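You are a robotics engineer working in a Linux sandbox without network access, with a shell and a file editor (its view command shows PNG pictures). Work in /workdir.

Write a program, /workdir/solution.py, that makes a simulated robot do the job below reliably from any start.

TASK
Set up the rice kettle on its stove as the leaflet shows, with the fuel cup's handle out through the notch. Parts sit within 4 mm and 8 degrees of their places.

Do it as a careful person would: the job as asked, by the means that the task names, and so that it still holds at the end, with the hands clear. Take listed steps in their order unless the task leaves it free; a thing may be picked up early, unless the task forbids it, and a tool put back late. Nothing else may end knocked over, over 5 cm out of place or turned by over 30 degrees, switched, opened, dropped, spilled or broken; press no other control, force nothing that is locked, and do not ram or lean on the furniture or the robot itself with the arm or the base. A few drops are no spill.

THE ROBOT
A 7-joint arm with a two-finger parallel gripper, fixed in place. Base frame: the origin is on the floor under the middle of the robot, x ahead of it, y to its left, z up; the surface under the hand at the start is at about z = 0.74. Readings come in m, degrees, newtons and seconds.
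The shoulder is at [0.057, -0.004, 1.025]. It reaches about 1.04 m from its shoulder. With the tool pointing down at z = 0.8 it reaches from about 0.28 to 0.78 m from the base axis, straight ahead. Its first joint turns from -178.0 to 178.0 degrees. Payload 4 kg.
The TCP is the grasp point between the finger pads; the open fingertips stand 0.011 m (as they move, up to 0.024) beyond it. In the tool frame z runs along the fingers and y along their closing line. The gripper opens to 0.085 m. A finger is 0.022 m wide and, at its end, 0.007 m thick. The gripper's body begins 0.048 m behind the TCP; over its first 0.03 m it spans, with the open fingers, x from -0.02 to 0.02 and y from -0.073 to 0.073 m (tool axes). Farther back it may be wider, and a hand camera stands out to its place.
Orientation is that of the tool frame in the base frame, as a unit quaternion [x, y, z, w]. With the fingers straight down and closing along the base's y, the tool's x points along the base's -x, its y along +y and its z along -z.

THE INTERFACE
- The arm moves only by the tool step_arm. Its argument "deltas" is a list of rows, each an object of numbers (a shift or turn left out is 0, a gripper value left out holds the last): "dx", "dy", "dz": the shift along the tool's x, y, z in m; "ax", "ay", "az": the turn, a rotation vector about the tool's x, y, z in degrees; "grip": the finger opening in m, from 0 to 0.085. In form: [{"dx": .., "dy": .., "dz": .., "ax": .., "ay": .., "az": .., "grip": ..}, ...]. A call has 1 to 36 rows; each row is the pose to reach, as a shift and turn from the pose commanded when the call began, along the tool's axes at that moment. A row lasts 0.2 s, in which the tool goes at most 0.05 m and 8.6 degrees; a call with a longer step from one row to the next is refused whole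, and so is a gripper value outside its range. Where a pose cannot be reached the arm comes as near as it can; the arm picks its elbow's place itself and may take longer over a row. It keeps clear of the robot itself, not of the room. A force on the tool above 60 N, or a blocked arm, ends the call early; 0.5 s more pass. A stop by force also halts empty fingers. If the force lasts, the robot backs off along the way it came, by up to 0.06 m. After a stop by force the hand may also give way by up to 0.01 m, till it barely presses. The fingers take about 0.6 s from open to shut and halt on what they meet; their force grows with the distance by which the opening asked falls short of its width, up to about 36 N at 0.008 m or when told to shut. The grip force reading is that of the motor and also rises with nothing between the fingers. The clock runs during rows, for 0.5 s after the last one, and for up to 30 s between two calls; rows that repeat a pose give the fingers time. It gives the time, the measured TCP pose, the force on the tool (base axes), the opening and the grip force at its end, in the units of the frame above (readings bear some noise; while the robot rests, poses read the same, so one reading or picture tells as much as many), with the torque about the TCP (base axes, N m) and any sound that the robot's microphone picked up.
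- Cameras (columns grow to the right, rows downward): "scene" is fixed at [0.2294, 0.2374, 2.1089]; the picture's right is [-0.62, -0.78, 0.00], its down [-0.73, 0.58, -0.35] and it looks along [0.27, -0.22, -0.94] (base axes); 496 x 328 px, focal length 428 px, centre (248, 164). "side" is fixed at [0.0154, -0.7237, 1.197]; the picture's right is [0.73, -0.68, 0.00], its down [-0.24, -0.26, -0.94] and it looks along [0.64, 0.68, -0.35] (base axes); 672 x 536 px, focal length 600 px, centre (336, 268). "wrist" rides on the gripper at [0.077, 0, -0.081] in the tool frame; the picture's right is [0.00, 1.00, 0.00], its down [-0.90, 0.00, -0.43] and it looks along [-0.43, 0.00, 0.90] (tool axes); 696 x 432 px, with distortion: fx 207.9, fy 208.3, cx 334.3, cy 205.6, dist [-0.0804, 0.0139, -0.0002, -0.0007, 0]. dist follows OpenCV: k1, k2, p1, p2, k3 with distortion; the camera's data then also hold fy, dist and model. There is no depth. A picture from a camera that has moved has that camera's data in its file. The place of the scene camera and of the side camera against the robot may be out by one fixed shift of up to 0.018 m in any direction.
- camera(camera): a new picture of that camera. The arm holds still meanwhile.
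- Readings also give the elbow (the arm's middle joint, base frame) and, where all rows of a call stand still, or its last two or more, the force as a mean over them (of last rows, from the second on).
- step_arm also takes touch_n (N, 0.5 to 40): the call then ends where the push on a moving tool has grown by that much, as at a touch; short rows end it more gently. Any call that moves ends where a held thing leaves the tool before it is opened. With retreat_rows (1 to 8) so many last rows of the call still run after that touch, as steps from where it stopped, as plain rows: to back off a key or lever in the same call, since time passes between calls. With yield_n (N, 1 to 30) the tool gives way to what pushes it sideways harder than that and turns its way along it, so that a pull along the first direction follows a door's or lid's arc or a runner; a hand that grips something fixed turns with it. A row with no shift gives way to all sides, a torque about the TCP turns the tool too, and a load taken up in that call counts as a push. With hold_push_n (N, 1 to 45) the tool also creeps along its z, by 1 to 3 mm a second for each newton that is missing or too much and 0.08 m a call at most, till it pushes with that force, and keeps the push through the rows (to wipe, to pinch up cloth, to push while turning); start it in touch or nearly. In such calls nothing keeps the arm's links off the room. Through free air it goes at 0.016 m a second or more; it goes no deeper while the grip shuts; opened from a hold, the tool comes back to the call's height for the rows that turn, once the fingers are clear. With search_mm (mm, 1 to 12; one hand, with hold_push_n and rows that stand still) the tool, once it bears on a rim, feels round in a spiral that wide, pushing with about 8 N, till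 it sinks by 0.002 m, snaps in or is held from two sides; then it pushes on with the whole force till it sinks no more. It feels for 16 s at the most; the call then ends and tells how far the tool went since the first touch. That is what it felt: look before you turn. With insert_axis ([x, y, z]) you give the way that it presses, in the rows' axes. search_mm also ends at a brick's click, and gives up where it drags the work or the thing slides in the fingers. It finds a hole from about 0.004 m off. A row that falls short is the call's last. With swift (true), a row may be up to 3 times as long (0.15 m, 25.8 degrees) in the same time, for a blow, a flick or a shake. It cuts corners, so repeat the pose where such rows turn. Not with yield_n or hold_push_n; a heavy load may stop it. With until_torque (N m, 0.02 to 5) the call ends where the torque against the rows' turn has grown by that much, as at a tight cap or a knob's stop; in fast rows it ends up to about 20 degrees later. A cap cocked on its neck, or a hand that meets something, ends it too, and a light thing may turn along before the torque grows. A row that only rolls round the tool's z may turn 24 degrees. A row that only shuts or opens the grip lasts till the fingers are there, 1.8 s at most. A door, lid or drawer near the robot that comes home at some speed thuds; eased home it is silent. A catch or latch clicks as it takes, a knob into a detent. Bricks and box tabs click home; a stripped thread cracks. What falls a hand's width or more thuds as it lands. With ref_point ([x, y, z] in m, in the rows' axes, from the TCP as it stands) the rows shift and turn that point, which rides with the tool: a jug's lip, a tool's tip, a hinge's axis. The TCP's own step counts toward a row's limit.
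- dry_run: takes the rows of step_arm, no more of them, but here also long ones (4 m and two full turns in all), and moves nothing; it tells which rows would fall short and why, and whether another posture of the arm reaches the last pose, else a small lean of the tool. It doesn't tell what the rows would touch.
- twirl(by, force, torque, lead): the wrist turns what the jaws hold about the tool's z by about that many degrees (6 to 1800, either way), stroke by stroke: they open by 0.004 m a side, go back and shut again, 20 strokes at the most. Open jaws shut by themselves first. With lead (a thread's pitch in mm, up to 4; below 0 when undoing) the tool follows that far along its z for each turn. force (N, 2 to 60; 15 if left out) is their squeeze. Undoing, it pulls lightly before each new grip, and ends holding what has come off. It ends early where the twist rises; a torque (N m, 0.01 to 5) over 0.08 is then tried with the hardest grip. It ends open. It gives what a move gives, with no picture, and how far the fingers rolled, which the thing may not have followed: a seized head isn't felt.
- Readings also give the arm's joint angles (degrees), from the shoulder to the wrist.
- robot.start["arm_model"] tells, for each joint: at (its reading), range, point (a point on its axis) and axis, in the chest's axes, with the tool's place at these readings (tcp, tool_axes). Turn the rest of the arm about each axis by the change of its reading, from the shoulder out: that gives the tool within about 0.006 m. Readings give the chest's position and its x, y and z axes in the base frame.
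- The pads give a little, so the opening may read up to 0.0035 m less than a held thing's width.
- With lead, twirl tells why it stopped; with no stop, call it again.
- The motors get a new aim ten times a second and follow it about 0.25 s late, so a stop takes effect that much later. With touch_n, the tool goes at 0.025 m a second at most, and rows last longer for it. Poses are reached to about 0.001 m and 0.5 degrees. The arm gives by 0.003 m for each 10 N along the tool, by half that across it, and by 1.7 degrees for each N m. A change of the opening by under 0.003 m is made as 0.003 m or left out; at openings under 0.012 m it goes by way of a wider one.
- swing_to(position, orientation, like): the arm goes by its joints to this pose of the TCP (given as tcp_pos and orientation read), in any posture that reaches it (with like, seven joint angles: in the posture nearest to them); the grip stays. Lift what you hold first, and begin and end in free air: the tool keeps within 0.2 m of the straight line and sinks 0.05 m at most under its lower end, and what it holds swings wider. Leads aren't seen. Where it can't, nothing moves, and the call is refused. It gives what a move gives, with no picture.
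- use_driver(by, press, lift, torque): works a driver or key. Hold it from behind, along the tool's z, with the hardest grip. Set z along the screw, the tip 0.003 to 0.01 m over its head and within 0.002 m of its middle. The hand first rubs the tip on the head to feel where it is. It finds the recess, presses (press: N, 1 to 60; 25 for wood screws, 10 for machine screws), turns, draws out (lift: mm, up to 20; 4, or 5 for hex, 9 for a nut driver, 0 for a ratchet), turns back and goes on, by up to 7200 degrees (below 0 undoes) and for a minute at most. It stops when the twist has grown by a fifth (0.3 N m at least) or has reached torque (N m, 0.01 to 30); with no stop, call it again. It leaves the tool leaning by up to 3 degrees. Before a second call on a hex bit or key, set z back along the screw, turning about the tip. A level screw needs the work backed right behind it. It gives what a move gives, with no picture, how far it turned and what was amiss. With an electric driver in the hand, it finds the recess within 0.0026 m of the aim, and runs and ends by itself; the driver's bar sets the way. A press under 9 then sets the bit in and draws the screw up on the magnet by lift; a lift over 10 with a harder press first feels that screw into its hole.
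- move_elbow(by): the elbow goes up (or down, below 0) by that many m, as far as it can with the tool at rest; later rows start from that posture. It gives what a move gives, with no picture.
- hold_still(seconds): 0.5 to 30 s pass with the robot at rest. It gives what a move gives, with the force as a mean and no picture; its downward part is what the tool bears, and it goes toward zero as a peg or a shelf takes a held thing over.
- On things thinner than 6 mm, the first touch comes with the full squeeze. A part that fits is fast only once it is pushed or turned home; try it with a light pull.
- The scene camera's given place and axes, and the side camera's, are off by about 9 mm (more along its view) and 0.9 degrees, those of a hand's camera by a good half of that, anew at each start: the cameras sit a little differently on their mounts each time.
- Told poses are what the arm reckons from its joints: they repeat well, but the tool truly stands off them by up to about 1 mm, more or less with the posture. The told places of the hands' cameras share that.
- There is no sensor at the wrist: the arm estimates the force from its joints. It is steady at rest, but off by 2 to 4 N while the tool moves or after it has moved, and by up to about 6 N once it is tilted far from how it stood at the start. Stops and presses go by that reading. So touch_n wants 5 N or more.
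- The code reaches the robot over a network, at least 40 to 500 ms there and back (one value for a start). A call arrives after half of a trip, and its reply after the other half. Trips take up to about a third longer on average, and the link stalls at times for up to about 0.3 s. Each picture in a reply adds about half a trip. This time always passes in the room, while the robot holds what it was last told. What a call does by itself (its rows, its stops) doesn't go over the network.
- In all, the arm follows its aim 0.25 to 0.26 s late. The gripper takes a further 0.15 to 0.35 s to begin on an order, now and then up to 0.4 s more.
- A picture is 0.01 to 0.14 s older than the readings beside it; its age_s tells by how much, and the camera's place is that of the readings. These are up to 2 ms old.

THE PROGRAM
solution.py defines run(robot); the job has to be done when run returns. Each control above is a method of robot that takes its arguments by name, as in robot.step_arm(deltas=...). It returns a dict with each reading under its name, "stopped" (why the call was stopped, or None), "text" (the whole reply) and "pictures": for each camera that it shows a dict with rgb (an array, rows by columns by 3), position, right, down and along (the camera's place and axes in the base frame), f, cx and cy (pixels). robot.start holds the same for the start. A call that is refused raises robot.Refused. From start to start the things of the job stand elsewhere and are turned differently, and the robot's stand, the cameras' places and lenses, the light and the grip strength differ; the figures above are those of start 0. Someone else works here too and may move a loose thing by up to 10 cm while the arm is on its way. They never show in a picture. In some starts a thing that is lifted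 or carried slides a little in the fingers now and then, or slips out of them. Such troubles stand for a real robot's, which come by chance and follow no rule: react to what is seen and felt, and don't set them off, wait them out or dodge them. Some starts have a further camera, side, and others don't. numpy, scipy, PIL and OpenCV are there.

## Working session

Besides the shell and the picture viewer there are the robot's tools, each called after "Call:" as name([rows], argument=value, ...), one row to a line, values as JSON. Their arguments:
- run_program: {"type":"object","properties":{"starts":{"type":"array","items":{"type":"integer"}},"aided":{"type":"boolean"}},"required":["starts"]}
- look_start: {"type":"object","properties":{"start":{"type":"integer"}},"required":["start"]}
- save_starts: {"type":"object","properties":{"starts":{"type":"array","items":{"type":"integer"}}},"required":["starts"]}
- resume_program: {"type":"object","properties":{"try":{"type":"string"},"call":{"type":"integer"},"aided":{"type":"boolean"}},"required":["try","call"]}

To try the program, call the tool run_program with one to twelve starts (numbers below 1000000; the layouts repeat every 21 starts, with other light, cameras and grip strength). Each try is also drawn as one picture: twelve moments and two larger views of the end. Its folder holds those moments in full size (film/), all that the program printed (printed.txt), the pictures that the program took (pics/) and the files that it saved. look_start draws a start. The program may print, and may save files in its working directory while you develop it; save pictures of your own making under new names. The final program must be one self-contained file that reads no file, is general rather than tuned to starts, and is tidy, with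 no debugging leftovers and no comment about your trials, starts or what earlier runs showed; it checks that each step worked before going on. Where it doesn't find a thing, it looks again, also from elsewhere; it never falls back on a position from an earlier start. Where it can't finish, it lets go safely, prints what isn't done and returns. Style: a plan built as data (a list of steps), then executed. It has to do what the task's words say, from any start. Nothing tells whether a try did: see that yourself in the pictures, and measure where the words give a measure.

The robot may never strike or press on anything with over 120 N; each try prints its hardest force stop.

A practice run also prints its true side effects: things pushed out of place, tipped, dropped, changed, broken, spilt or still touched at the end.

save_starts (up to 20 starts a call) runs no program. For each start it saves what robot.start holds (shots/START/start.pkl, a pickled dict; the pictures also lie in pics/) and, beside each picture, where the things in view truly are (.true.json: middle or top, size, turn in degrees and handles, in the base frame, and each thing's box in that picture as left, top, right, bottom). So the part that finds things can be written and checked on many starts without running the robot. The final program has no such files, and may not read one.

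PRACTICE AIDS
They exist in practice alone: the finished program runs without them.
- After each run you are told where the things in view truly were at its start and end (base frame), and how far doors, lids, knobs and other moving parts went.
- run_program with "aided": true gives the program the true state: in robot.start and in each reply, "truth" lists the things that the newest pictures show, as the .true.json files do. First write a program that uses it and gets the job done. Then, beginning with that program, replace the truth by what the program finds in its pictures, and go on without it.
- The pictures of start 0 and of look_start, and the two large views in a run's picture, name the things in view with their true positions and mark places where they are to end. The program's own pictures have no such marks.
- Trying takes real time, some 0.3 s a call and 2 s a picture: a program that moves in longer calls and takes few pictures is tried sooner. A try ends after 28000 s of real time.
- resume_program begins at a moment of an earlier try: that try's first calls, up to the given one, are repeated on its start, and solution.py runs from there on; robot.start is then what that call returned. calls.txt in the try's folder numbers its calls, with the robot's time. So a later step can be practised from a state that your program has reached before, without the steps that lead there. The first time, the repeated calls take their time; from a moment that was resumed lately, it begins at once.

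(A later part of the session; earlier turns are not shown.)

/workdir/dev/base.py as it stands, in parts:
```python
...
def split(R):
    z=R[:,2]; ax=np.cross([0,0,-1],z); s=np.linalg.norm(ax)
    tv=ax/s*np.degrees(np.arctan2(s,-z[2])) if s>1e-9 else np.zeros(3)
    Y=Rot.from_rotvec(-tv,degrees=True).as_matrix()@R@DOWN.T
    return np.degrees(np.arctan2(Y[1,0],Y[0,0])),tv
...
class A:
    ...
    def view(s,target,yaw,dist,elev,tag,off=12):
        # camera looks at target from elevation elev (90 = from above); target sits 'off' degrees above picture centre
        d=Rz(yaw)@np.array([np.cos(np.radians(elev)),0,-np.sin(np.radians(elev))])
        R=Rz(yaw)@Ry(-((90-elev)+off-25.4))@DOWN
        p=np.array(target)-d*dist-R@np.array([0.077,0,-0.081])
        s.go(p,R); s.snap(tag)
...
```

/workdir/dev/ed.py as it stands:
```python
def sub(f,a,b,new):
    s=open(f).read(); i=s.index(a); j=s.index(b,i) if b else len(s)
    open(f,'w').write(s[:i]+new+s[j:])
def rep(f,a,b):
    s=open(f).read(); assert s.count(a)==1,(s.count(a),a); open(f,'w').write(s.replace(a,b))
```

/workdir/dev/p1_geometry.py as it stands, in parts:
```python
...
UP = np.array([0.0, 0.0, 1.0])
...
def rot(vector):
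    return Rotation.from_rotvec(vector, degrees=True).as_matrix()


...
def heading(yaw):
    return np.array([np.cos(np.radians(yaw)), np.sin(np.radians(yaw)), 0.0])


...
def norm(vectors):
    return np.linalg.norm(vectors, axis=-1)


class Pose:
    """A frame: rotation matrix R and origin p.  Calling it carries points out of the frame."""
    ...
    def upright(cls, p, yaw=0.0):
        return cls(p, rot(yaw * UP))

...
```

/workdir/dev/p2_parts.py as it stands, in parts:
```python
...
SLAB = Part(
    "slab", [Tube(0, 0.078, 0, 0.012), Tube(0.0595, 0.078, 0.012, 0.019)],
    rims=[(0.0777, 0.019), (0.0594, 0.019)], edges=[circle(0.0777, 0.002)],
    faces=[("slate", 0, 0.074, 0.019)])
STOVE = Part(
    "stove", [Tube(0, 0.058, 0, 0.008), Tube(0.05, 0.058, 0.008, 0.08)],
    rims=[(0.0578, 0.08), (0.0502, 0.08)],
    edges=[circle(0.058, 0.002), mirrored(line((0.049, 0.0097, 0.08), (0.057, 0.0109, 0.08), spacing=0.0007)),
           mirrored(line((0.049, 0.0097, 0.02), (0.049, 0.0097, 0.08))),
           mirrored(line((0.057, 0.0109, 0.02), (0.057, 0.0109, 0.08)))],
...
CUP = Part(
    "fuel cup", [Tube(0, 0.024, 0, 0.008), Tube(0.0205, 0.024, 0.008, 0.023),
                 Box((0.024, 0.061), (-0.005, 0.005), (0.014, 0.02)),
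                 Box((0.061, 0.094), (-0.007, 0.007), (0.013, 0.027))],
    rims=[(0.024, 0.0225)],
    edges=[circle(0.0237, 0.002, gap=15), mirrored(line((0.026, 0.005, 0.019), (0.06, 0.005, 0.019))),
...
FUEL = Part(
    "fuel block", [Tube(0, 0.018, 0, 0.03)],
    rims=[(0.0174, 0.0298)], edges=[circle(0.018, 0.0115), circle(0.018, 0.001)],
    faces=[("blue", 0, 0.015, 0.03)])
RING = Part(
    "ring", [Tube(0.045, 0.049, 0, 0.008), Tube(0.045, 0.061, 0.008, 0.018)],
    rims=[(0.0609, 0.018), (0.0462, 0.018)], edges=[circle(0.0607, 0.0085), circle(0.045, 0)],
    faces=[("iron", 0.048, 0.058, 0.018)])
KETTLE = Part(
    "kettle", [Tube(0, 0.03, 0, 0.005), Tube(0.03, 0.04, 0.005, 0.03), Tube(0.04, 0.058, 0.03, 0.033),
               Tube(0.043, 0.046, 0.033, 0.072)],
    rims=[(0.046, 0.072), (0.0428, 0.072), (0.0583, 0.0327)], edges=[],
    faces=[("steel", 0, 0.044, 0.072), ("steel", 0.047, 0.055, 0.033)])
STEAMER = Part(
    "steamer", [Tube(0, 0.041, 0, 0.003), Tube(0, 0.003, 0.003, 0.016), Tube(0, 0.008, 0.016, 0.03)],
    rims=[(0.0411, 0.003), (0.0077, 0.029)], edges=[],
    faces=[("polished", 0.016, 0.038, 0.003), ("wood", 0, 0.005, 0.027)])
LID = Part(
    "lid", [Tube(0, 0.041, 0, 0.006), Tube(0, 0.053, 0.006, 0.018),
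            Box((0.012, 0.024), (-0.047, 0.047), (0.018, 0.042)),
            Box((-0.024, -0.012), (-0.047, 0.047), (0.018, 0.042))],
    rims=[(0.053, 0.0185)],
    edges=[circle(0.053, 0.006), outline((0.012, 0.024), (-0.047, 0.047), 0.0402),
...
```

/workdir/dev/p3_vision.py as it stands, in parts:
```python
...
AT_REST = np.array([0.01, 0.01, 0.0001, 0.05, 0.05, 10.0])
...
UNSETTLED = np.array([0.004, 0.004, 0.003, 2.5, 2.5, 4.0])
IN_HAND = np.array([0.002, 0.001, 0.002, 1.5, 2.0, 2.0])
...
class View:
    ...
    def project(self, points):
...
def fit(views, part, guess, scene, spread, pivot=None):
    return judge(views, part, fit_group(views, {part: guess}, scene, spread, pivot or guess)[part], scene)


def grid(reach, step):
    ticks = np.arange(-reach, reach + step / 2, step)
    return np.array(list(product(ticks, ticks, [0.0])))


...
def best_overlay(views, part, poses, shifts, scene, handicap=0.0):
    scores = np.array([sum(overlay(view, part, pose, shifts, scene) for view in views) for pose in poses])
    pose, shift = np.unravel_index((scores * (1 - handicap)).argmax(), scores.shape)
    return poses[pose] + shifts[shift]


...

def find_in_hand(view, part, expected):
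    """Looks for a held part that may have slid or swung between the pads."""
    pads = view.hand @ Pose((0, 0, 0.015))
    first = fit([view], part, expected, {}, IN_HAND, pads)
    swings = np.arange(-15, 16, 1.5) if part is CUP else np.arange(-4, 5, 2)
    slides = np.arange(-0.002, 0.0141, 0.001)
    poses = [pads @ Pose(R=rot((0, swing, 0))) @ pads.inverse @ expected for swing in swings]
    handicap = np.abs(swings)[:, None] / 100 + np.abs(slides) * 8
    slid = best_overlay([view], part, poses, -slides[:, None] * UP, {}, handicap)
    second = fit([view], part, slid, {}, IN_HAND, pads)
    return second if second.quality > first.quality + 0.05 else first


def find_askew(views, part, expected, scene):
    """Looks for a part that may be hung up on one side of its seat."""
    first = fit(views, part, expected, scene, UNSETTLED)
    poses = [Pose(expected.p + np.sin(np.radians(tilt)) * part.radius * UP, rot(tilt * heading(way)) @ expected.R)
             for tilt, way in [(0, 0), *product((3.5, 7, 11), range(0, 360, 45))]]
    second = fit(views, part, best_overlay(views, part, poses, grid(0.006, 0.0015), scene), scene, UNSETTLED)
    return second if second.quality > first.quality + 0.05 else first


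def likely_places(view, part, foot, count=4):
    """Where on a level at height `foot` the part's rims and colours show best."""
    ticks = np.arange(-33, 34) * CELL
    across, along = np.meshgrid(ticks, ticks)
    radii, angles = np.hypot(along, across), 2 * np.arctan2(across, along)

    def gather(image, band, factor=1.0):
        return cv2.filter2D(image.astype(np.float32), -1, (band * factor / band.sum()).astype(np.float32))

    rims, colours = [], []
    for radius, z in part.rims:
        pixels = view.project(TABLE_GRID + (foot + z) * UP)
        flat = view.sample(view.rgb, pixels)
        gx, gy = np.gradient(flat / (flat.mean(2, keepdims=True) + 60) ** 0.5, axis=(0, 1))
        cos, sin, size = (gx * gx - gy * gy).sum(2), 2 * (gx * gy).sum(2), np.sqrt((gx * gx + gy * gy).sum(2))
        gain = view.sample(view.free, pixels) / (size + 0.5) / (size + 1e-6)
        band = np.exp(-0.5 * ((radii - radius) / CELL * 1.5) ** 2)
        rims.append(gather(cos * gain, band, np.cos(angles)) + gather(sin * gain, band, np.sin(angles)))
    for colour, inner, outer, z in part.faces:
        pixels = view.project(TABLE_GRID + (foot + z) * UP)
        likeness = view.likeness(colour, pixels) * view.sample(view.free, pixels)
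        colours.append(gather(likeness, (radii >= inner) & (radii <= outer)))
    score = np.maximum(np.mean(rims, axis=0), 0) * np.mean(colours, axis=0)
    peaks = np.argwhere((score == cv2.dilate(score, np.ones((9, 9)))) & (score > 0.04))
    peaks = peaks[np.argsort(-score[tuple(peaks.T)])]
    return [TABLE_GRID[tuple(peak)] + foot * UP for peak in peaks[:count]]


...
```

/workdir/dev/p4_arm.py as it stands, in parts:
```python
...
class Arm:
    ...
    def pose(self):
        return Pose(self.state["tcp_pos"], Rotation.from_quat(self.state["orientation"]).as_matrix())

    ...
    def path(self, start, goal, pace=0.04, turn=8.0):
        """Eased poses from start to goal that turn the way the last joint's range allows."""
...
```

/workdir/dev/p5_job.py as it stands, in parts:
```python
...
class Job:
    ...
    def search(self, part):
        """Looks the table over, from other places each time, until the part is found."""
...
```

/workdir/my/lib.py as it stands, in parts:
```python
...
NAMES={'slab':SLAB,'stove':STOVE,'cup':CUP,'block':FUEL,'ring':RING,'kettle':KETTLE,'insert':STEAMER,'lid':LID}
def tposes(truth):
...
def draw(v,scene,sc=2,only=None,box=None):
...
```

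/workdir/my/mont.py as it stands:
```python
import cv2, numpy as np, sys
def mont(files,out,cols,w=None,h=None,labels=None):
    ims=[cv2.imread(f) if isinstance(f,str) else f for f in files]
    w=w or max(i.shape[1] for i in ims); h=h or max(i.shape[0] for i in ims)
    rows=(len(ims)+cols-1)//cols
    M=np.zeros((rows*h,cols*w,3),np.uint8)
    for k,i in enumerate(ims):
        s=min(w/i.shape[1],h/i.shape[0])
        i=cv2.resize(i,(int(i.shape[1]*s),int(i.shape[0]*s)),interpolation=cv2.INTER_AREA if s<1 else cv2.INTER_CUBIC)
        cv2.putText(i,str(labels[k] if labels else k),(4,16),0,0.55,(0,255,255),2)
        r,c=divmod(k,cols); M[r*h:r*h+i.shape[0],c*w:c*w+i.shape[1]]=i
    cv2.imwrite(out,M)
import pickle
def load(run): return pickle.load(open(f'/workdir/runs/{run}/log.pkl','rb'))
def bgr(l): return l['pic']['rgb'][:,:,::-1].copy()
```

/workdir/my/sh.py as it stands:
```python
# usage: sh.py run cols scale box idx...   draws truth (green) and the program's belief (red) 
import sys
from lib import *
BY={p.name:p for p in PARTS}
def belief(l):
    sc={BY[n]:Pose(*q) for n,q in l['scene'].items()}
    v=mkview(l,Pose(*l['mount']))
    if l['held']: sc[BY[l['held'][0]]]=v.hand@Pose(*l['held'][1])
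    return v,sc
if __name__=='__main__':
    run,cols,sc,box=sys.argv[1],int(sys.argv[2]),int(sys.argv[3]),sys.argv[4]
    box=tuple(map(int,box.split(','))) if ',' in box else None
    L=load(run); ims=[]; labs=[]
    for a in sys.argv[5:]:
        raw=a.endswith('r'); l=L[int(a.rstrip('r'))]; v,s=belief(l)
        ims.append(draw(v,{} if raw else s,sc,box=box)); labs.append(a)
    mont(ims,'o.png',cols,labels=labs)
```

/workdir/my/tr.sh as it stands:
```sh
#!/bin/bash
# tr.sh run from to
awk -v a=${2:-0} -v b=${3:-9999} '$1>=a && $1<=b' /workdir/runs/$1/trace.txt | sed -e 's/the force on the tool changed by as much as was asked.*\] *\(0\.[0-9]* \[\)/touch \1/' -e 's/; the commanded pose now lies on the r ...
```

```bash
cd /workdir/my; ./tr.sh 013_start18 47 100 | grep pic; python3 - <<'E'
from lib import *
L=load('013_start18')
for i,l in enumerate(L):
    if 47<=l['n']<=140:
        for t in l['truth']:
            if 'cup' in t['name']: print(i,l['n'],l['tag'][-25:],{k:v for k,v in t.items() if k in('centre','size','yaw','tilt','foot_top_z')})
E
```

```text
 47 100s pic 15 advance:fuel cup/locate
 50 106s pic 16 advance:fuel cup/pick
 55 113s pic 17 advance:fuel cup/pick
 55 113s pick fuel cup J [-2, 43, 4, 95, -4, 43, 1] lean 0
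 64 130s pic 18 advance:fuel cup/locate
 68 140s pic 19 advance:fuel cup/pick
 73 148s pic 20 advance:fuel cup/pick
 73 148s pick fuel cup J [7, 41, 7, 98, -7, 41, -135] lean 0
 75 154s pic 21 advance:fuel cup/seat
 78 158s pic 22 advance:fuel cup/seat
 85 172s pic 23 advance:fuel cup/look_at_stack
 88 177s pic 24 advance:fuel cup/look_at_stack
 91 183s pic 25 advance:fuel cup/pick
 96 190s pic 26 advance:fuel cup/pick
 96 190s pick fuel cup J [-36, 25, -9, 132, 29, 17, 4] lean 10
15 47 advance:fuel cup/locate {'centre': [0.517, -0.031, 0.753], 'size': [0.048, 0.118, 0.027], 'yaw': 84.0, 'tilt': 0, 'foot_top_z': [0.74, 0.767]}
16 50 advance:fuel cup/pick {'centre': [0.517, -0.031, 0.753], 'size': [0.048, 0.118, 0.027], 'yaw': 84.0, 'tilt': 0, 'foot_top_z': [0.74, 0.767]}
17 55 advance:fuel cup/pick {'centre': [0.517, -0.032, 0.774], 'size': [0.048, 0.118, 0.027], 'yaw': 84.0, 'tilt': 0, 'foot_top_z': [0.76, 0.788]}
18 64 advance:fuel cup/locate {'centre': [0.512, -0.001, 0.751], 'size': [0.048, 0.118, 0.027], 'yaw': 132.0, 'tilt': 10, 'foot_top_z': [0.727, 0.775]}
19 68 advance:fuel cup/pick {'centre': [0.512, -0.001, 0.751], 'size': [0.048, 0.118, 0.027], 'yaw': 132.0, 'tilt': 10, 'foot_top_z': [0.727, 0.775]}
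20 73 advance:fuel cup/pick {'centre': [0.513, -0.001, 0.771], 'size': [0.048, 0.118, 0.027], 'yaw': 132.0, 'tilt': 10, 'foot_top_z': [0.748, 0.795]}
21 75 advance:fuel cup/seat {'centre': [0.44, -0.063, 0.852], 'size': [0.048, 0.118, 0.027], 'yaw': -88.0, 'tilt': 5, 'foot_top_z': [0.832, 0.871]}
22 78 advance:fuel cup/seat {'centre': [0.398, -0.186, 0.856], 'size': [0.048, 0.118, 0.027], 'yaw': -88.0, 'tilt': 6, 'foot_top_z': [0.837, 0.876]}
23 85 ce:fuel cup/look_at_stack {'centre': [0.399, -0.186, 0.773], 'size': [0.048, 0.118, 0.027], 'yaw': -88.0, 'tilt': 0, 'foot_top_z': [0.76, 0.787]}
24 88 ce:fuel cup/look_at_stack {'centre': [0.399, -0.186, 0.773], 'size': [0.048, 0.118, 0.027], 'yaw': -88.0, 'tilt': 0, 'foot_top_z': [0.76, 0.787]}
25 91 advance:fuel cup/pick {'centre': [0.399, -0.186, 0.773], 'size': [0.048, 0.118, 0.027], 'yaw': -88.0, 'tilt': 0, 'foot_top_z': [0.76, 0.787]}
26 96 advance:fuel cup/pick {'centre': [0.399, -0.186, 0.796], 'size': [0.048, 0.118, 0.027], 'yaw': -87.0, 'tilt': 9, 'foot_top_z': [0.776, 0.816]}
27 105 advance:fuel cup {'centre': [0.519, 0.082, 0.754], 'size': [0.048, 0.118, 0.027], 'yaw': -86.0, 'tilt': 0, 'foot_top_z': [0.74, 0.767]}
28 106 ce:fuel cup/look_at_stack {'centre': [0.519, 0.082, 0.754], 'size': [0.048, 0.118, 0.027], 'yaw': -86.0, 'tilt': 0, 'foot_top_z': [0.74, 0.767]}
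29 108 ce:fuel cup/look_at_stack {'centre': [0.519, 0.082, 0.754], 'size': [0.048, 0.118, 0.027], 'yaw': -86.0, 'tilt': 0, 'foot_top_z': [0.74, 0.767]}
30 112 advance:fuel cup/locate {'centre': [0.519, 0.082, 0.754], 'size': [0.048, 0.118, 0.027], 'yaw': -86.0, 'tilt': 0, 'foot_top_z': [0.74, 0.767]}
31 115 advance:fuel cup/pick {'centre': [0.519, 0.082, 0.754], 'size': [0.048, 0.118, 0.027], 'yaw': -86.0, 'tilt': 0, 'foot_top_z': [0.74, 0.767]}
32 120 advance:fuel cup/pick {'centre': [0.519, 0.081, 0.773], 'size': [0.048, 0.118, 0.027], 'yaw': -86.0, 'tilt': 0, 'foot_top_z': [0.76, 0.787]}
33 122 advance:fuel cup/seat {'centre': [0.451, -0.067, 0.859], 'size': [0.048, 0.118, 0.027], 'yaw': -89.0, 'tilt': 1, 'foot_top_z': [0.845, 0.874]}
34 125 advance:fuel cup/seat {'centre': [0.398, -0.187, 0.855], 'size': [0.048, 0.118, 0.027], 'yaw': -89.0, 'tilt': 5, 'foot_top_z': [0.836, 0.874]}
35 127 advance:fuel cup/seat {'centre': [0.451, -0.067, 0.855], 'size': [0.048, 0.118, 0.027], 'yaw': -89.0, 'tilt': 5, 'foot_top_z': [0.836, 0.874]}
36 130 advance:fuel cup/seat {'centre': [0.398, -0.186, 0.859], 'size': [0.048, 0.118, 0.027], 'yaw': -88.0, 'tilt': 1, 'foot_top_z': [0.844, 0.873]}
37 137 ce:fuel cup/look_at_stack {'centre': [0.398, -0.186, 0.773], 'size': [0.048, 0.118, 0.027], 'yaw': -89.0, 'tilt': 0, 'foot_top_z': [0.76, 0.787]}
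38 139 ce:fuel cup/look_at_stack {'centre': [0.398, -0.186, 0.773], 'size': [0.048, 0.118, 0.027], 'yaw': -89.0, 'tilt': 0, 'foot_top_z': [0.76, 0.787]}
```

```bash
cd /workdir/my; cat mont.py; cat > b1.py <<'E'
from sh import *
L=load('013_start18')
ims=[]
for i in (17,23,24):
    l=L[i]; v,s=belief(l); T=tposes(l['truth'])
    c=v.project(T[CUP]((0.03,0,0.01))); box=(int(max(c[0]-90,0)),int(max(c[1]-90,0)),int(max(c[0]-90,0))+180,int(max(c[1]-90,0))+180)
    ims.append(draw(v,{},3,box=box)); ims.append(draw(v,s,3,box=box,only=[CUP]))
    if l['held']:
        pads = v.hand @ Pose((0, 0, 0.015))
        f=fit([v],CUP,s[CUP],{},IN_HAND,pads); print(f.quality,f.shown,f.pose.tilt)
        r=find_in_hand(v,CUP,s[CUP]); print(r.quality,r.shown,r.pose.tilt); ims.append(draw(v,{CUP:r.pose},3,box=box))
    else:
        f=fit([v],CUP,s[CUP],s,UNSETTLED); print(f.quality,f.shown,f.pose.tilt)
        v2,s2=belief(L[25]); ims.append(draw(v,s2,3,box=box,only=[CUP]))
mont(ims,'o.png',3)
E
python3 b1.py
```

```text
import cv2, numpy as np, sys
def mont(files,out,cols,w=None,h=None,labels=None):
    ims=[cv2.imread(f) if isinstance(f,str) else f for f in files]
    w=w or max(i.shape[1] for i in ims); h=h or max(i.shape[0] for i in ims)
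    rows=(len(ims)+cols-1)//cols
    M=np.zeros((rows*h,cols*w,3),np.uint8)
    for k,i in enumerate(ims):
        s=min(w/i.shape[1],h/i.shape[0])
        i=cv2.resize(i,(int(i.shape[1]*s),int(i.shape[0]*s)),interpolation=cv2.INTER_AREA if s<1 else cv2.INTER_CUBIC)
        cv2.putText(i,str(labels[k] if labels else k),(4,16),0,0.55,(0,255,255),2)
        r,c=divmod(k,cols); M[r*h:r*h+i.shape[0],c*w:c*w+i.shape[1]]=i
    cv2.imwrite(out,M)
import pickle
def load(run): return pickle.load(open(f'/workdir/runs/{run}/log.pkl','rb'))
def bgr(l): return l['pic']['rgb'][:,:,::-1].copy()
0.6352132200774304 0.16 0.3376668193438332
0.694142329844568 0.15333333333333332 10.41939818667327
0.5397619999866476 0.56 0.7651696197799989
0.4803635001415089 0.56 0.9836693368897429
```

View /workdir/my/o.png

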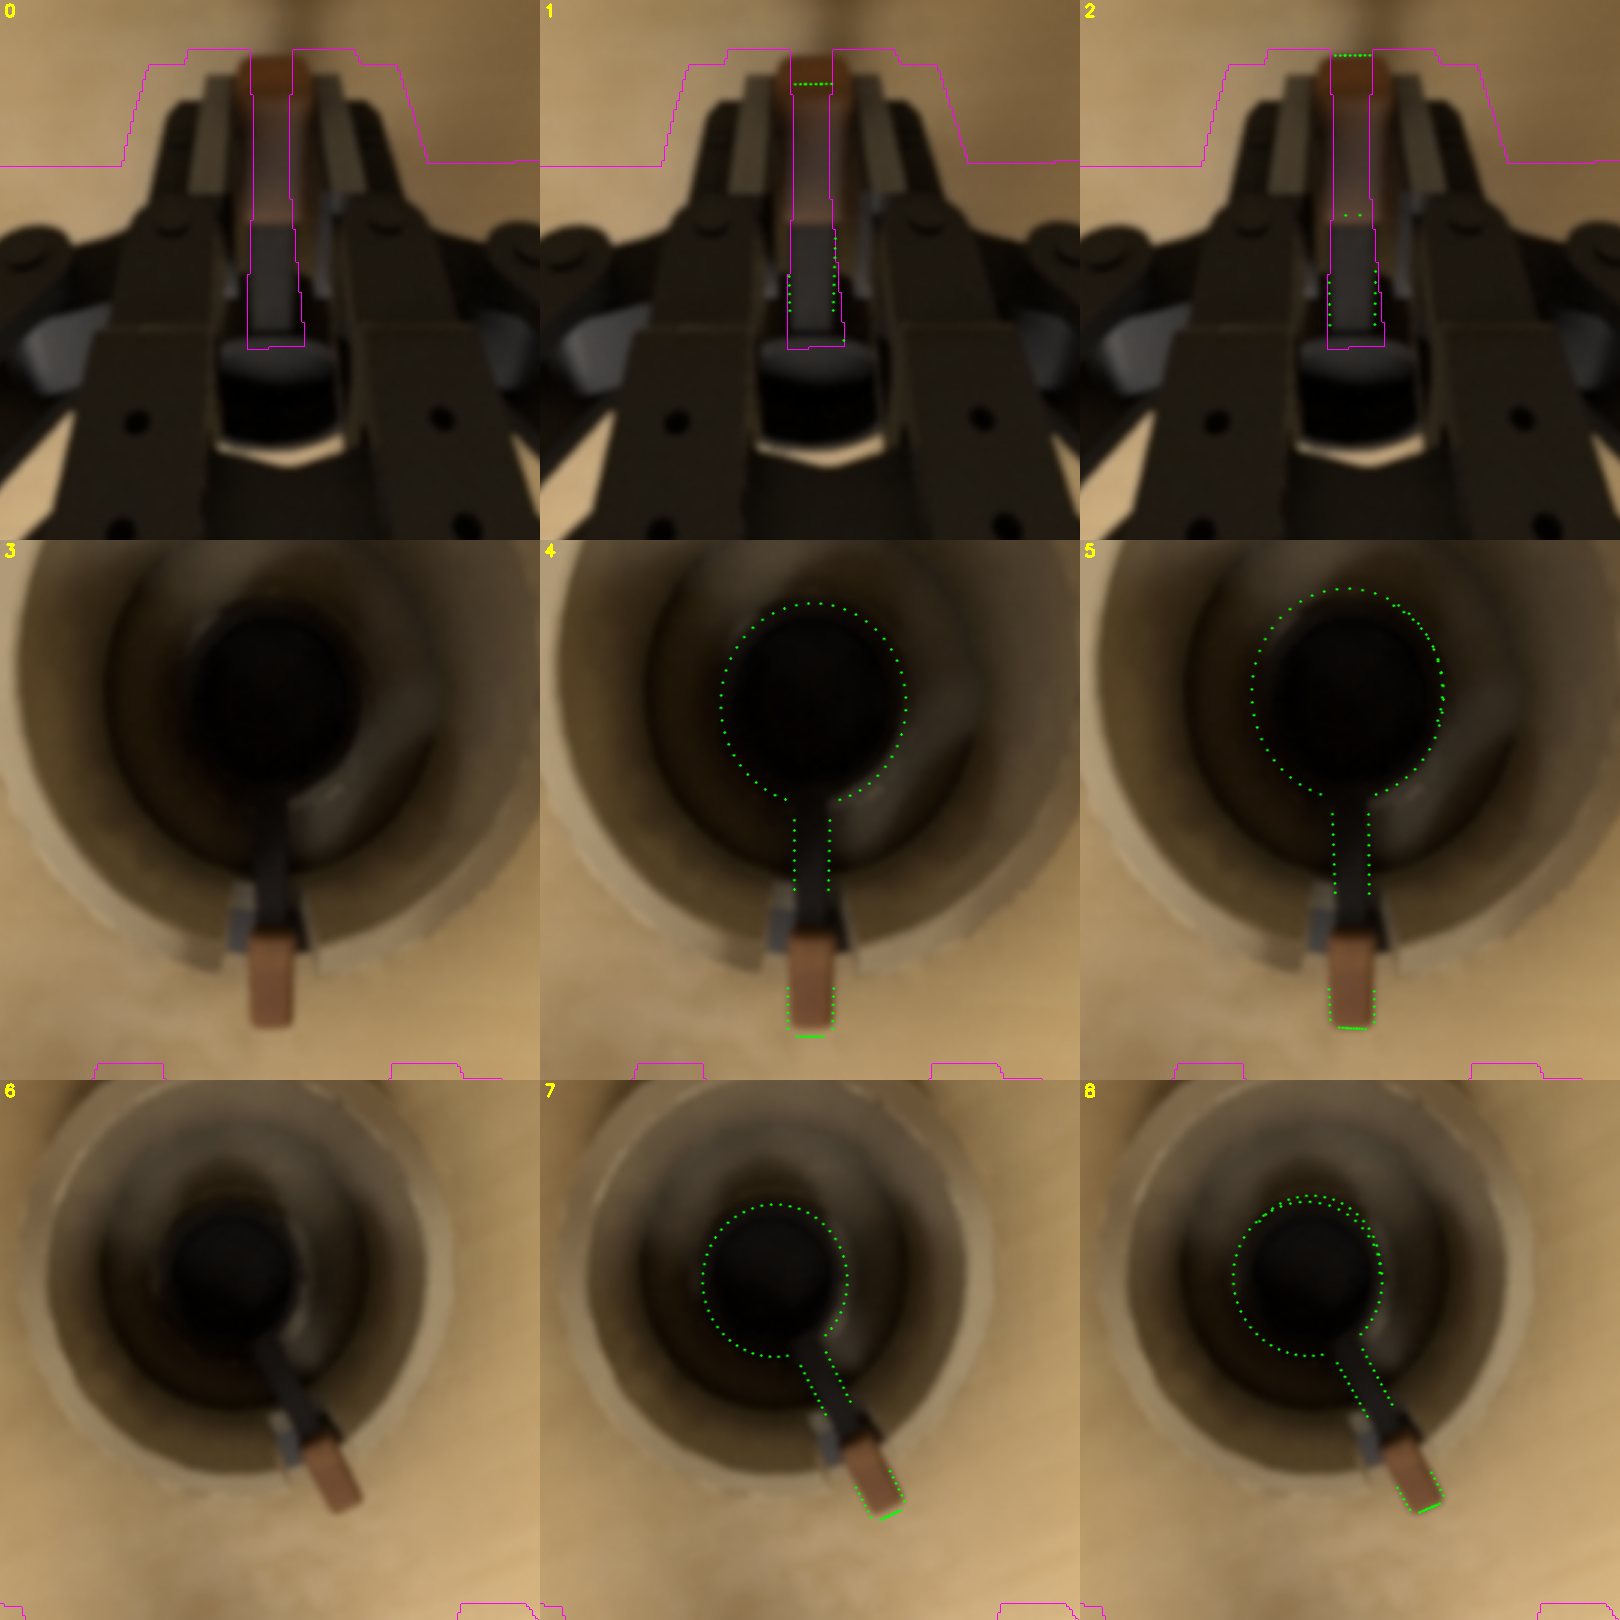

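```bash
cd /workdir/my; cat > e1.py <<'E'
# offline evaluation of in-hand fits
import sys,os
from sh import *
from collections import defaultdict
def tcentre(l,part):
    for t in l['truth'] or []:
        if NAMES.get(t['name'].split()[-1]) is part: return np.array(t['centre']),t.get('tilt',0),t['yaw']-90
def centre(part,pose): return pose(np.array([0.035*(part is CUP),0,part.height/2]))
if __name__=='__main__':
  R=defaultdict(list)
  for run in sorted(sum((glob.glob(f'/workdir/runs/{p}*') for p in sys.argv[1:]),[])):
    run=os.path.basename(run)
    for i,l in enumerate(load(run)):
        if not l['held']: continue
        part=BY[l['held'][0]]; t=tcentre(l,part)
        if not t: continue
        v,s=belief(l); r=find_in_hand(v,part,s[part]); e=(centre(part,r.pose)-t[0])*1e3
        R[part.name].append((r.quality,r.shown,norm(e[:2]),abs(e[2]),abs(r.pose.tilt-t[1])))
        if norm(e[:2])>2.2 or abs(e[2])>3.5 or not r.sure or abs(r.pose.tilt-t[1])>4: print(run,i,l['tag'],f'q{r.quality:.2f} s{r.shown:.2f}',e.round(1),'tilt',round(r.pose.tilt,1),t[1])
  for k,v in R.items():
    v=np.array(v); print(k,len(v),'min',v.min(0).round(2)[:2],'med',np.median(v,0).round(2),'max',v.max(0).round(2)[2:])
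E
time python3 e1.py 012 013
```

```text
012_start4 56 advance:lid/pick q0.30 s0.47 [ 0.6  0.2 -4.7] tilt 22.1 22
013_start17 19 advance:fuel cup/seat q0.76 s0.45 [-0.6 -0.7  3.9] tilt 0.5 4
013_start18 17 advance:fuel cup/pick q0.69 s0.15 [-0.   0.1  4.5] tilt 10.4 0
013_start18 20 advance:fuel cup/pick q0.78 s0.45 [-0.5  0.8  4.1] tilt 1.0 10
013_start18 21 advance:fuel cup/seat q0.80 s0.47 [-0.5  0.7  1.6] tilt 0.7 5
013_start18 22 advance:fuel cup/seat q0.64 s0.47 [-0.5  0.7  3. ] tilt 0.3 6
013_start18 26 advance:fuel cup/pick q0.53 s0.54 [-1.2 -0.4 -4.8] tilt 8.5 9
stove 35 min [0.49 0.33] med [0.65 0.35 0.71 0.64 0.32] max [1.63 1.46 0.77]
fuel cup 45 min [0.53 0.15] med [0.88 0.47 0.63 0.64 0.43] max [ 1.6   4.81 10.42]
fuel block 36 min [0.5  0.18] med [0.71 0.46 0.82 0.54 0.53] max [1.5  1.22 0.91]
ring 36 min [0.71 0.4 ] med [0.78 0.41 0.7  0.42 0.3 ] max [1.4  1.05 0.58]
kettle 39 min [0.58 0.42] med [0.78 0.42 0.74 0.34 0.39] max [1.53 0.98 1.91]
steamer 39 min [0.62 0.55] med [0.71 0.6  0.74 0.4  0.59] max [1.81 1.24 1.39]
lid 35 min [0.3  0.41] med [0.57 0.56 0.58 0.51 0.35] max [1.61 4.71 1.42]
real	0m14.545s
user	0m13.916s
sys	0m0.446s
```

```bash
cd /workdir/runs; grep -H " sits " 012*/trace.txt 013*/trace.txt | awk '{print $0}' | python3 -c "
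import sys,re,numpy as np
from collections import defaultdict
R=defaultdict(list)
for l in sys.stdin:
    m=re.search(r'sits (.*) (True|False) \[(.*?)\] tilt (\S+) turn (\S+) q(\S+) s(\S+)\s+err \[(.*?)\]',l)
    if not m: print(l); continue
    e=np.array(m[8].split(),float); o=np.array(m[3].split(),float)
    R[m[1]].append((float(m[6]),float(m[7]),np.hypot(*e[:2]),abs(e[2]),float(m[4]),np.hypot(*o[:2]),abs(o[2])))
    if m[2]=='False' or np.hypot(*e[:2])>1.8 or np.hypot(*o[:2])>2.3: print(l.strip())
for k,v in R.items():
    v=np.array(v); print(k,len(v),'min',v.min(0).round(2)[:2],'med',np.median(v,0).round(2),'max',v.max(0).round(2)[2:])
"
```

```text
012_start8/trace.txt:222   366s sits kettle True [ 2.4 -0.7  1.4] tilt 1.5 turn 0.0 q0.68 s0.84  err [ 2.2 -1.3  1.1]
012_start8/trace.txt:222   366s sits steamer True [-2.4 -0.4  0.3] tilt 1.6 turn 0.0 q0.63 s0.73  err [-0.7 -0.6  0. ]
013_start12/trace.txt: 43   107s sits stove True [-0.1  0.2 -0.8] tilt 0.3 turn -1.5 q0.69 s0.63  err [-2.2  0.1 -1.2] -0.0
013_start12/trace.txt:101   238s sits stove True [-0.8  0.3 -0.8] tilt 0.9 turn -1.2 q0.65 s0.59  err [-2.8  0.  -1.2] 0.3
013_start12/trace.txt:126   290s sits fuel block True [-0.2  0.6  0.3] tilt 0.8 turn 0.0 q0.86 s0.55  err [-2.1  0.1 -0.2]
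013_start12/trace.txt:168   375s sits fuel block True [ 0.4  0.9 -1. ] tilt 0.1 turn 0.0 q0.85 s0.48  err [-2.   0.2 -1.5]
013_start13/trace.txt:188   326s sits kettle True [-0.1 -0.9  0.1] tilt 0.4 turn -0.0 q0.72 s0.86  err [-1.9 -0.1 -0.2]
013_start14/trace.txt:202   359s sits kettle True [ 2.2 -0.8  1.4] tilt 1.7 turn 0.0 q0.73 s0.84  err [ 1.8 -0.8  1.3]
013_start18/trace.txt: 88   177s sits fuel cup False [ 4.  -0.8  9.9] tilt 10.0 turn 3.3 q0.51 s0.68  err [ 2.1 -0.8  9.5] 1.2
013_start18/trace.txt:255   463s sits kettle True [ 2.3 -0.8  0.9] tilt 1.8 turn 0.0 q0.65 s0.85  err [ 2.2 -0.3  0.4]
013_start18/trace.txt:255   463s sits steamer True [-3.3  1.1  0.3] tilt 0.6 turn 0.0 q0.56 s0.68  err [-0.8  1.1 -0.2]
stove 35 min [0.53 0.57] med [0.67 0.61 0.81 0.7  0.3  0.5  0.4 ] max [2.8 1.3 0.9 1.4 1.1]
fuel cup 34 min [0.51 0.48] med [0.64 0.56 0.64 0.4  0.3  0.91 0.4 ] max [ 2.25  9.5  10.    4.08  9.9 ]
fuel block 22 min [0.75 0.47] med [0.83 0.54 0.76 0.3  0.55 0.97 0.35] max [2.1  1.6  1.4  1.63 1.1 ]
ring 11 min [0.79 0.68] med [0.81 0.68 0.67 0.1  0.4  0.4  0.2 ] max [1.55 0.5  0.6  0.61 0.7 ]
kettle 22 min [0.65 0.83] med [0.75 0.85 0.88 0.2  0.4  0.67 0.5 ] max [2.56 1.3  1.8  2.5  1.4 ]
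steamer 11 min [0.55 0.68] med [0.61 0.88 0.92 0.3  1.2  0.64 0.4 ] max [1.61 1.9  1.6  3.48 2.  ]
lid 10 min [0.7 0.7] med [0.72 0.71 0.79 0.2  0.7  0.46 0.1 ] max [1.06 0.5  1.5  1.22 0.5 ]
```

```bash
cd /workdir/my; cat > e2.py <<'E'
from sh import *
import os
for run in sorted(glob.glob('/workdir/runs/0*')):
    run=os.path.basename(run)
    try: L=load(run)
    except Exception: continue
    for i,l in enumerate(L):
        if l.get('held') or not l.get('truth') or 'scene' not in l: continue
        o=[(t['name'],t['tilt']) for t in l['truth'] if t.get('tilt',0)>=2 and NAMES.get(t['name'].split()[-1])]
        if o: print(run,i,l['tag'][-30:],o)
E
python3 e2.py | head -40; cat ../dev/x1.py
```

```text
008_start8 41 inspect:ring [('clay stove', 5), ('iron fuel cup', 5), ('blue fuel block', 5), ('iron stove ring', 5)]
008_start8 42 locate:kettle [('clay stove', 5), ('iron fuel cup', 5), ('blue fuel block', 5), ('iron stove ring', 5)]
008_start8 43 pick:kettle [('clay stove', 5), ('iron fuel cup', 5), ('blue fuel block', 5), ('iron stove ring', 5)]
008_start8 49 locate:kettle [('clay stove', 5), ('iron fuel cup', 5), ('blue fuel block', 5), ('iron stove ring', 5)]
008_start8 50 pick:kettle [('clay stove', 5), ('iron fuel cup', 5), ('blue fuel block', 5), ('iron stove ring', 5)]
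008_start8 56 locate:kettle [('clay stove', 5), ('iron fuel cup', 5), ('blue fuel block', 5), ('iron stove ring', 5)]
008_start8 57 pick:kettle [('clay stove', 5), ('iron fuel cup', 5), ('blue fuel block', 5), ('iron stove ring', 5)]
008_start8 60 inspect:kettle [('clay stove', 5), ('iron fuel cup', 5), ('blue fuel block', 5), ('iron stove ring', 5), ('flanged rice kettle', 5)]
008_start8 61 locate:steamer [('clay stove', 5), ('iron fuel cup', 5), ('blue fuel block', 5), ('iron stove ring', 5), ('flanged rice kettle', 5)]
008_start8 62 pick:steamer [('clay stove', 5), ('iron fuel cup', 5), ('blue fuel block', 5), ('iron stove ring', 5), ('flanged rice kettle', 5)]
008_start8 64 locate:steamer [('clay stove', 5), ('iron fuel cup', 5), ('blue fuel block', 5), ('iron stove ring', 5), ('flanged rice kettle', 5)]
008_start8 65 pick:steamer [('clay stove', 5), ('iron fuel cup', 5), ('blue fuel block', 5), ('iron stove ring', 5), ('flanged rice kettle', 5)]
008_start8 71 locate:steamer [('clay stove', 5), ('iron fuel cup', 5), ('blue fuel block', 5), ('iron stove ring', 5), ('flanged rice kettle', 5)]
008_start8 72 pick:steamer [('clay stove', 5), ('iron fuel cup', 5), ('blue fuel block', 5), ('iron stove ring', 5), ('flanged rice kettle', 5)]
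008_start8 78 locate:steamer [('clay stove', 5), ('iron fuel cup', 5), ('blue fuel block', 5), ('iron stove ring', 5), ('flanged rice kettle', 5)]
008_start8 79 pick:steamer [('clay stove', 5), ('iron fuel cup', 5), ('blue fuel block', 5), ('iron stove ring', 5), ('flanged rice kettle', 5)]
008_start8 85 locate:steamer [('clay stove', 5), ('iron fuel cup', 5), ('blue fuel block', 5), ('iron stove ring', 5), ('flanged rice kettle', 5)]
008_start8 86 pick:steamer [('clay stove', 5), ('iron fuel cup', 5), ('blue fuel block', 5), ('iron stove ring', 5), ('flanged rice kettle', 5)]
008_start8 89 locate:steamer [('clay stove', 5), ('iron fuel cup', 5), ('blue fuel block', 5), ('iron stove ring', 5), ('flanged rice kettle', 5)]
008_start8 90 pick:steamer [('clay stove', 5), ('iron fuel cup', 5), ('blue fuel block', 5), ('iron stove ring', 5), ('flanged rice kettle', 5)]
013_start18 18 advance:fuel cup/locate [('iron fuel cup', 10)]
013_start18 19 advance:fuel cup/pick [('iron fuel cup', 10)]

def run(robot):
    arm=Arm(robot)
    def show(tag):
        r=robot.camera(camera='wrist'); 
        print(tag,arm.state['tcp_pos'],arm.state['wrist_force'],[(t['centre'],t.get('tilt')) for t in r['truth'] if t['name'].split()[-1] in('stove','ring')])
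        return [t for t in r['truth'] if 'clay' in t['name']][0]['tilt']
    R=arm.pose.R; c=np.array([0.6318,0.0737,0.0])
    for off in [(0,-1),(0,-2),(1,0),(2,0),(0,1),(0,2),(-1,0),(-2,0),(1,-1.5),(2,2),(-2,-2)]:
        g=c+np.r_[off,0]/1000
        arm.move(Pose(g+0.875*UP,R),pace=0.01); e=[]
        for z in (0.870,0.868,0.866,0.865):
            arm.follow([Pose(g+z*UP,R)]); e.append(tuple(((arm.pose.p-g)[:2]*1e3).round(1).tolist()))
        print(e)
        arm.feel_toward(Pose(g+0.847*UP,R),0.0015,7.0)
        if show(off)>1: break
        arm.move(arm.pose+0.015*UP,pace=0.01)
```

```bash
cd /workdir/dev; cp -r /workdir/dev /workdir/my/dev_ctx2; python3 - <<'E'
from ed import *
f='p3_vision.py'
sub(f,'def find_in_hand','def likely_places','''def find_in_hand(view, part, expected):
    """Looks for a held part that may have slid or swung between the pads."""
    pads = view.hand @ Pose((0, 0, 0.015))
    first = fit([view], part, expected, {}, IN_HAND, pads)
    swings = np.arange(-15, 16, 1.5) if part is CUP else np.arange(-4, 5, 2)
    slides = np.arange(-0.002, 0.0221, 0.001)
    poses = [pads @ Pose(R=rot((0, swing, 0))) @ pads.inverse @ expected for swing in swings]
    handicap = np.abs(swings)[:, None] / 100 + np.abs(slides) * 8
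    slid = best_overlay([view], part, poses, -slides[:, None] * UP, {}, handicap)
    second = fit([view], part, slid, {}, IN_HAND, pads)
    return second if second.quality > first.quality + 0.05 else first


def find_seated(views, part, seated, scene):
    """Looks for a part near its seated pose; it counts as hung up on one side only where that fits clearly better."""
    shifts = grid(0.006, 0.001)
    level = fit(views, part, best_overlay(views, part, [seated], shifts, scene), scene, AT_REST * [0.3, 0.3, 1, 1, 1, 0.4])
    poses = [Pose(seated.p + np.sin(np.radians(tilt)) * part.radius * UP, rot(tilt * heading(way)) @ seated.R)
             for tilt, way in product((3.5, 7, 11), range(0, 360, 45))]
    guesses = [level.pose, best_overlay(views, part, poses, grid(0.006, 0.0015), scene)]
    askew = max((fit(views, part, guess, scene, UNSETTLED) for guess in guesses), key=lambda seen: seen.quality)
    return askew if askew.quality > level.quality + 0.07 else level


''')
E
cd ../my; cat > e3.py <<'E'
# offline evaluation of inspections
import sys,os
from e1 import *
H={STOVE:.012,CUP:.02,FUEL:.028,RING:.084,KETTLE:.072,STEAMER:.106,LID:.138}
R=defaultdict(list)
for run in sorted(sum((glob.glob(f'/workdir/runs/{p}*') for p in sys.argv[1:]),[])):
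    run=os.path.basename(run); L=load(run)
    for i in range(len(L)-1):
        if run.startswith('008'):
            if 'inspect' not in L[i]['tag']: continue
            pair=[L[i]]
        elif not(('look_at_stack' in L[i]['tag'] and 'look_at_stack' in L[i+1]['tag'])): continue
        else: pair=L[i:i+2]
        views=[belief(l)[0] for l in pair]; s=belief(pair[-1])[1]
        for part in H:
            if part not in s or norm((s[part].p-s[SLAB].p)[:2])>0.03: continue
            t=tcentre(pair[-1],part) or tcentre(pair[0],part)
            if not t: continue
            seated=Pose.upright(np.r_[s[part].p[:2],s[SLAB].p[2]+H[part]],s[part].yaw)
            r=find_seated(views,part,seated,s)
            if r.shown<0.3: continue
            e=(centre(part,r.pose)-t[0])*1e3
            R[part.name].append((r.quality,r.shown,norm(e[:2]),abs(e[2]),abs(r.pose.tilt-t[1])))
            if norm(e[:2])>2.0 or abs(e[2])>2 or not r.sure or r.pose.tilt>1 or t[1]>1: print(run,i,part.name,f'q{r.quality:.2f} s{r.shown:.2f}',e.round(1),'tilt',round(r.pose.tilt,1),t[1])
for k,v in R.items():
    v=np.array(v); print(k,len(v),'min',v.min(0).round(2)[:2],'med',np.median(v,0).round(2),'max',v.max(0).round(2)[2:])
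E
time python3 e3.py 012 013 008_start8
```

```text
008_start8 36 fuel cup q0.52 s0.51 [ 4.1 -0.7 -1. ] tilt 11.2 0
008_start8 41 fuel cup q0.64 s0.59 [ 0.2 -0.5 -2.7] tilt 0.0 5
008_start8 41 fuel block q0.72 s0.52 [ 0.9 -1.7 -4.2] tilt 0.0 5
008_start8 41 ring q0.72 s0.64 [-0.1 -0.6  0. ] tilt 4.7 5
008_start8 60 kettle q0.82 s0.75 [-0.7  0.  -0. ] tilt 4.3 5
stove 38 min [0.49 0.5 ] med [0.66 0.61 0.73 0.29 0.  ] max [1.86 0.52 0.01]
fuel cup 37 min [0.51 0.48] med [0.63 0.56 0.58 0.23 0.  ] max [ 4.16  2.74 11.2 ]
fuel block 24 min [0.72 0.49] med [0.81 0.54 0.77 0.27 0.  ] max [1.98 4.24 5.  ]
ring 12 min [0.72 0.64] med [0.8  0.68 0.65 0.24 0.  ] max [1.54 0.48 0.35]
kettle 23 min [0.63 0.75] med [0.77 0.86 0.58 0.29 0.  ] max [1.7  0.49 0.67]
steamer 11 min [0.52 0.88] med [0.57 0.89 1.1  0.29 0.  ] max [1.74 0.49 0.  ]
lid 10 min [0.68 0.71] med [0.71 0.71 0.67 0.28 0.  ] max [1.19 0.48 0.  ]
real	1m12.216s
user	1m11.968s
sys	0m0.263s
```

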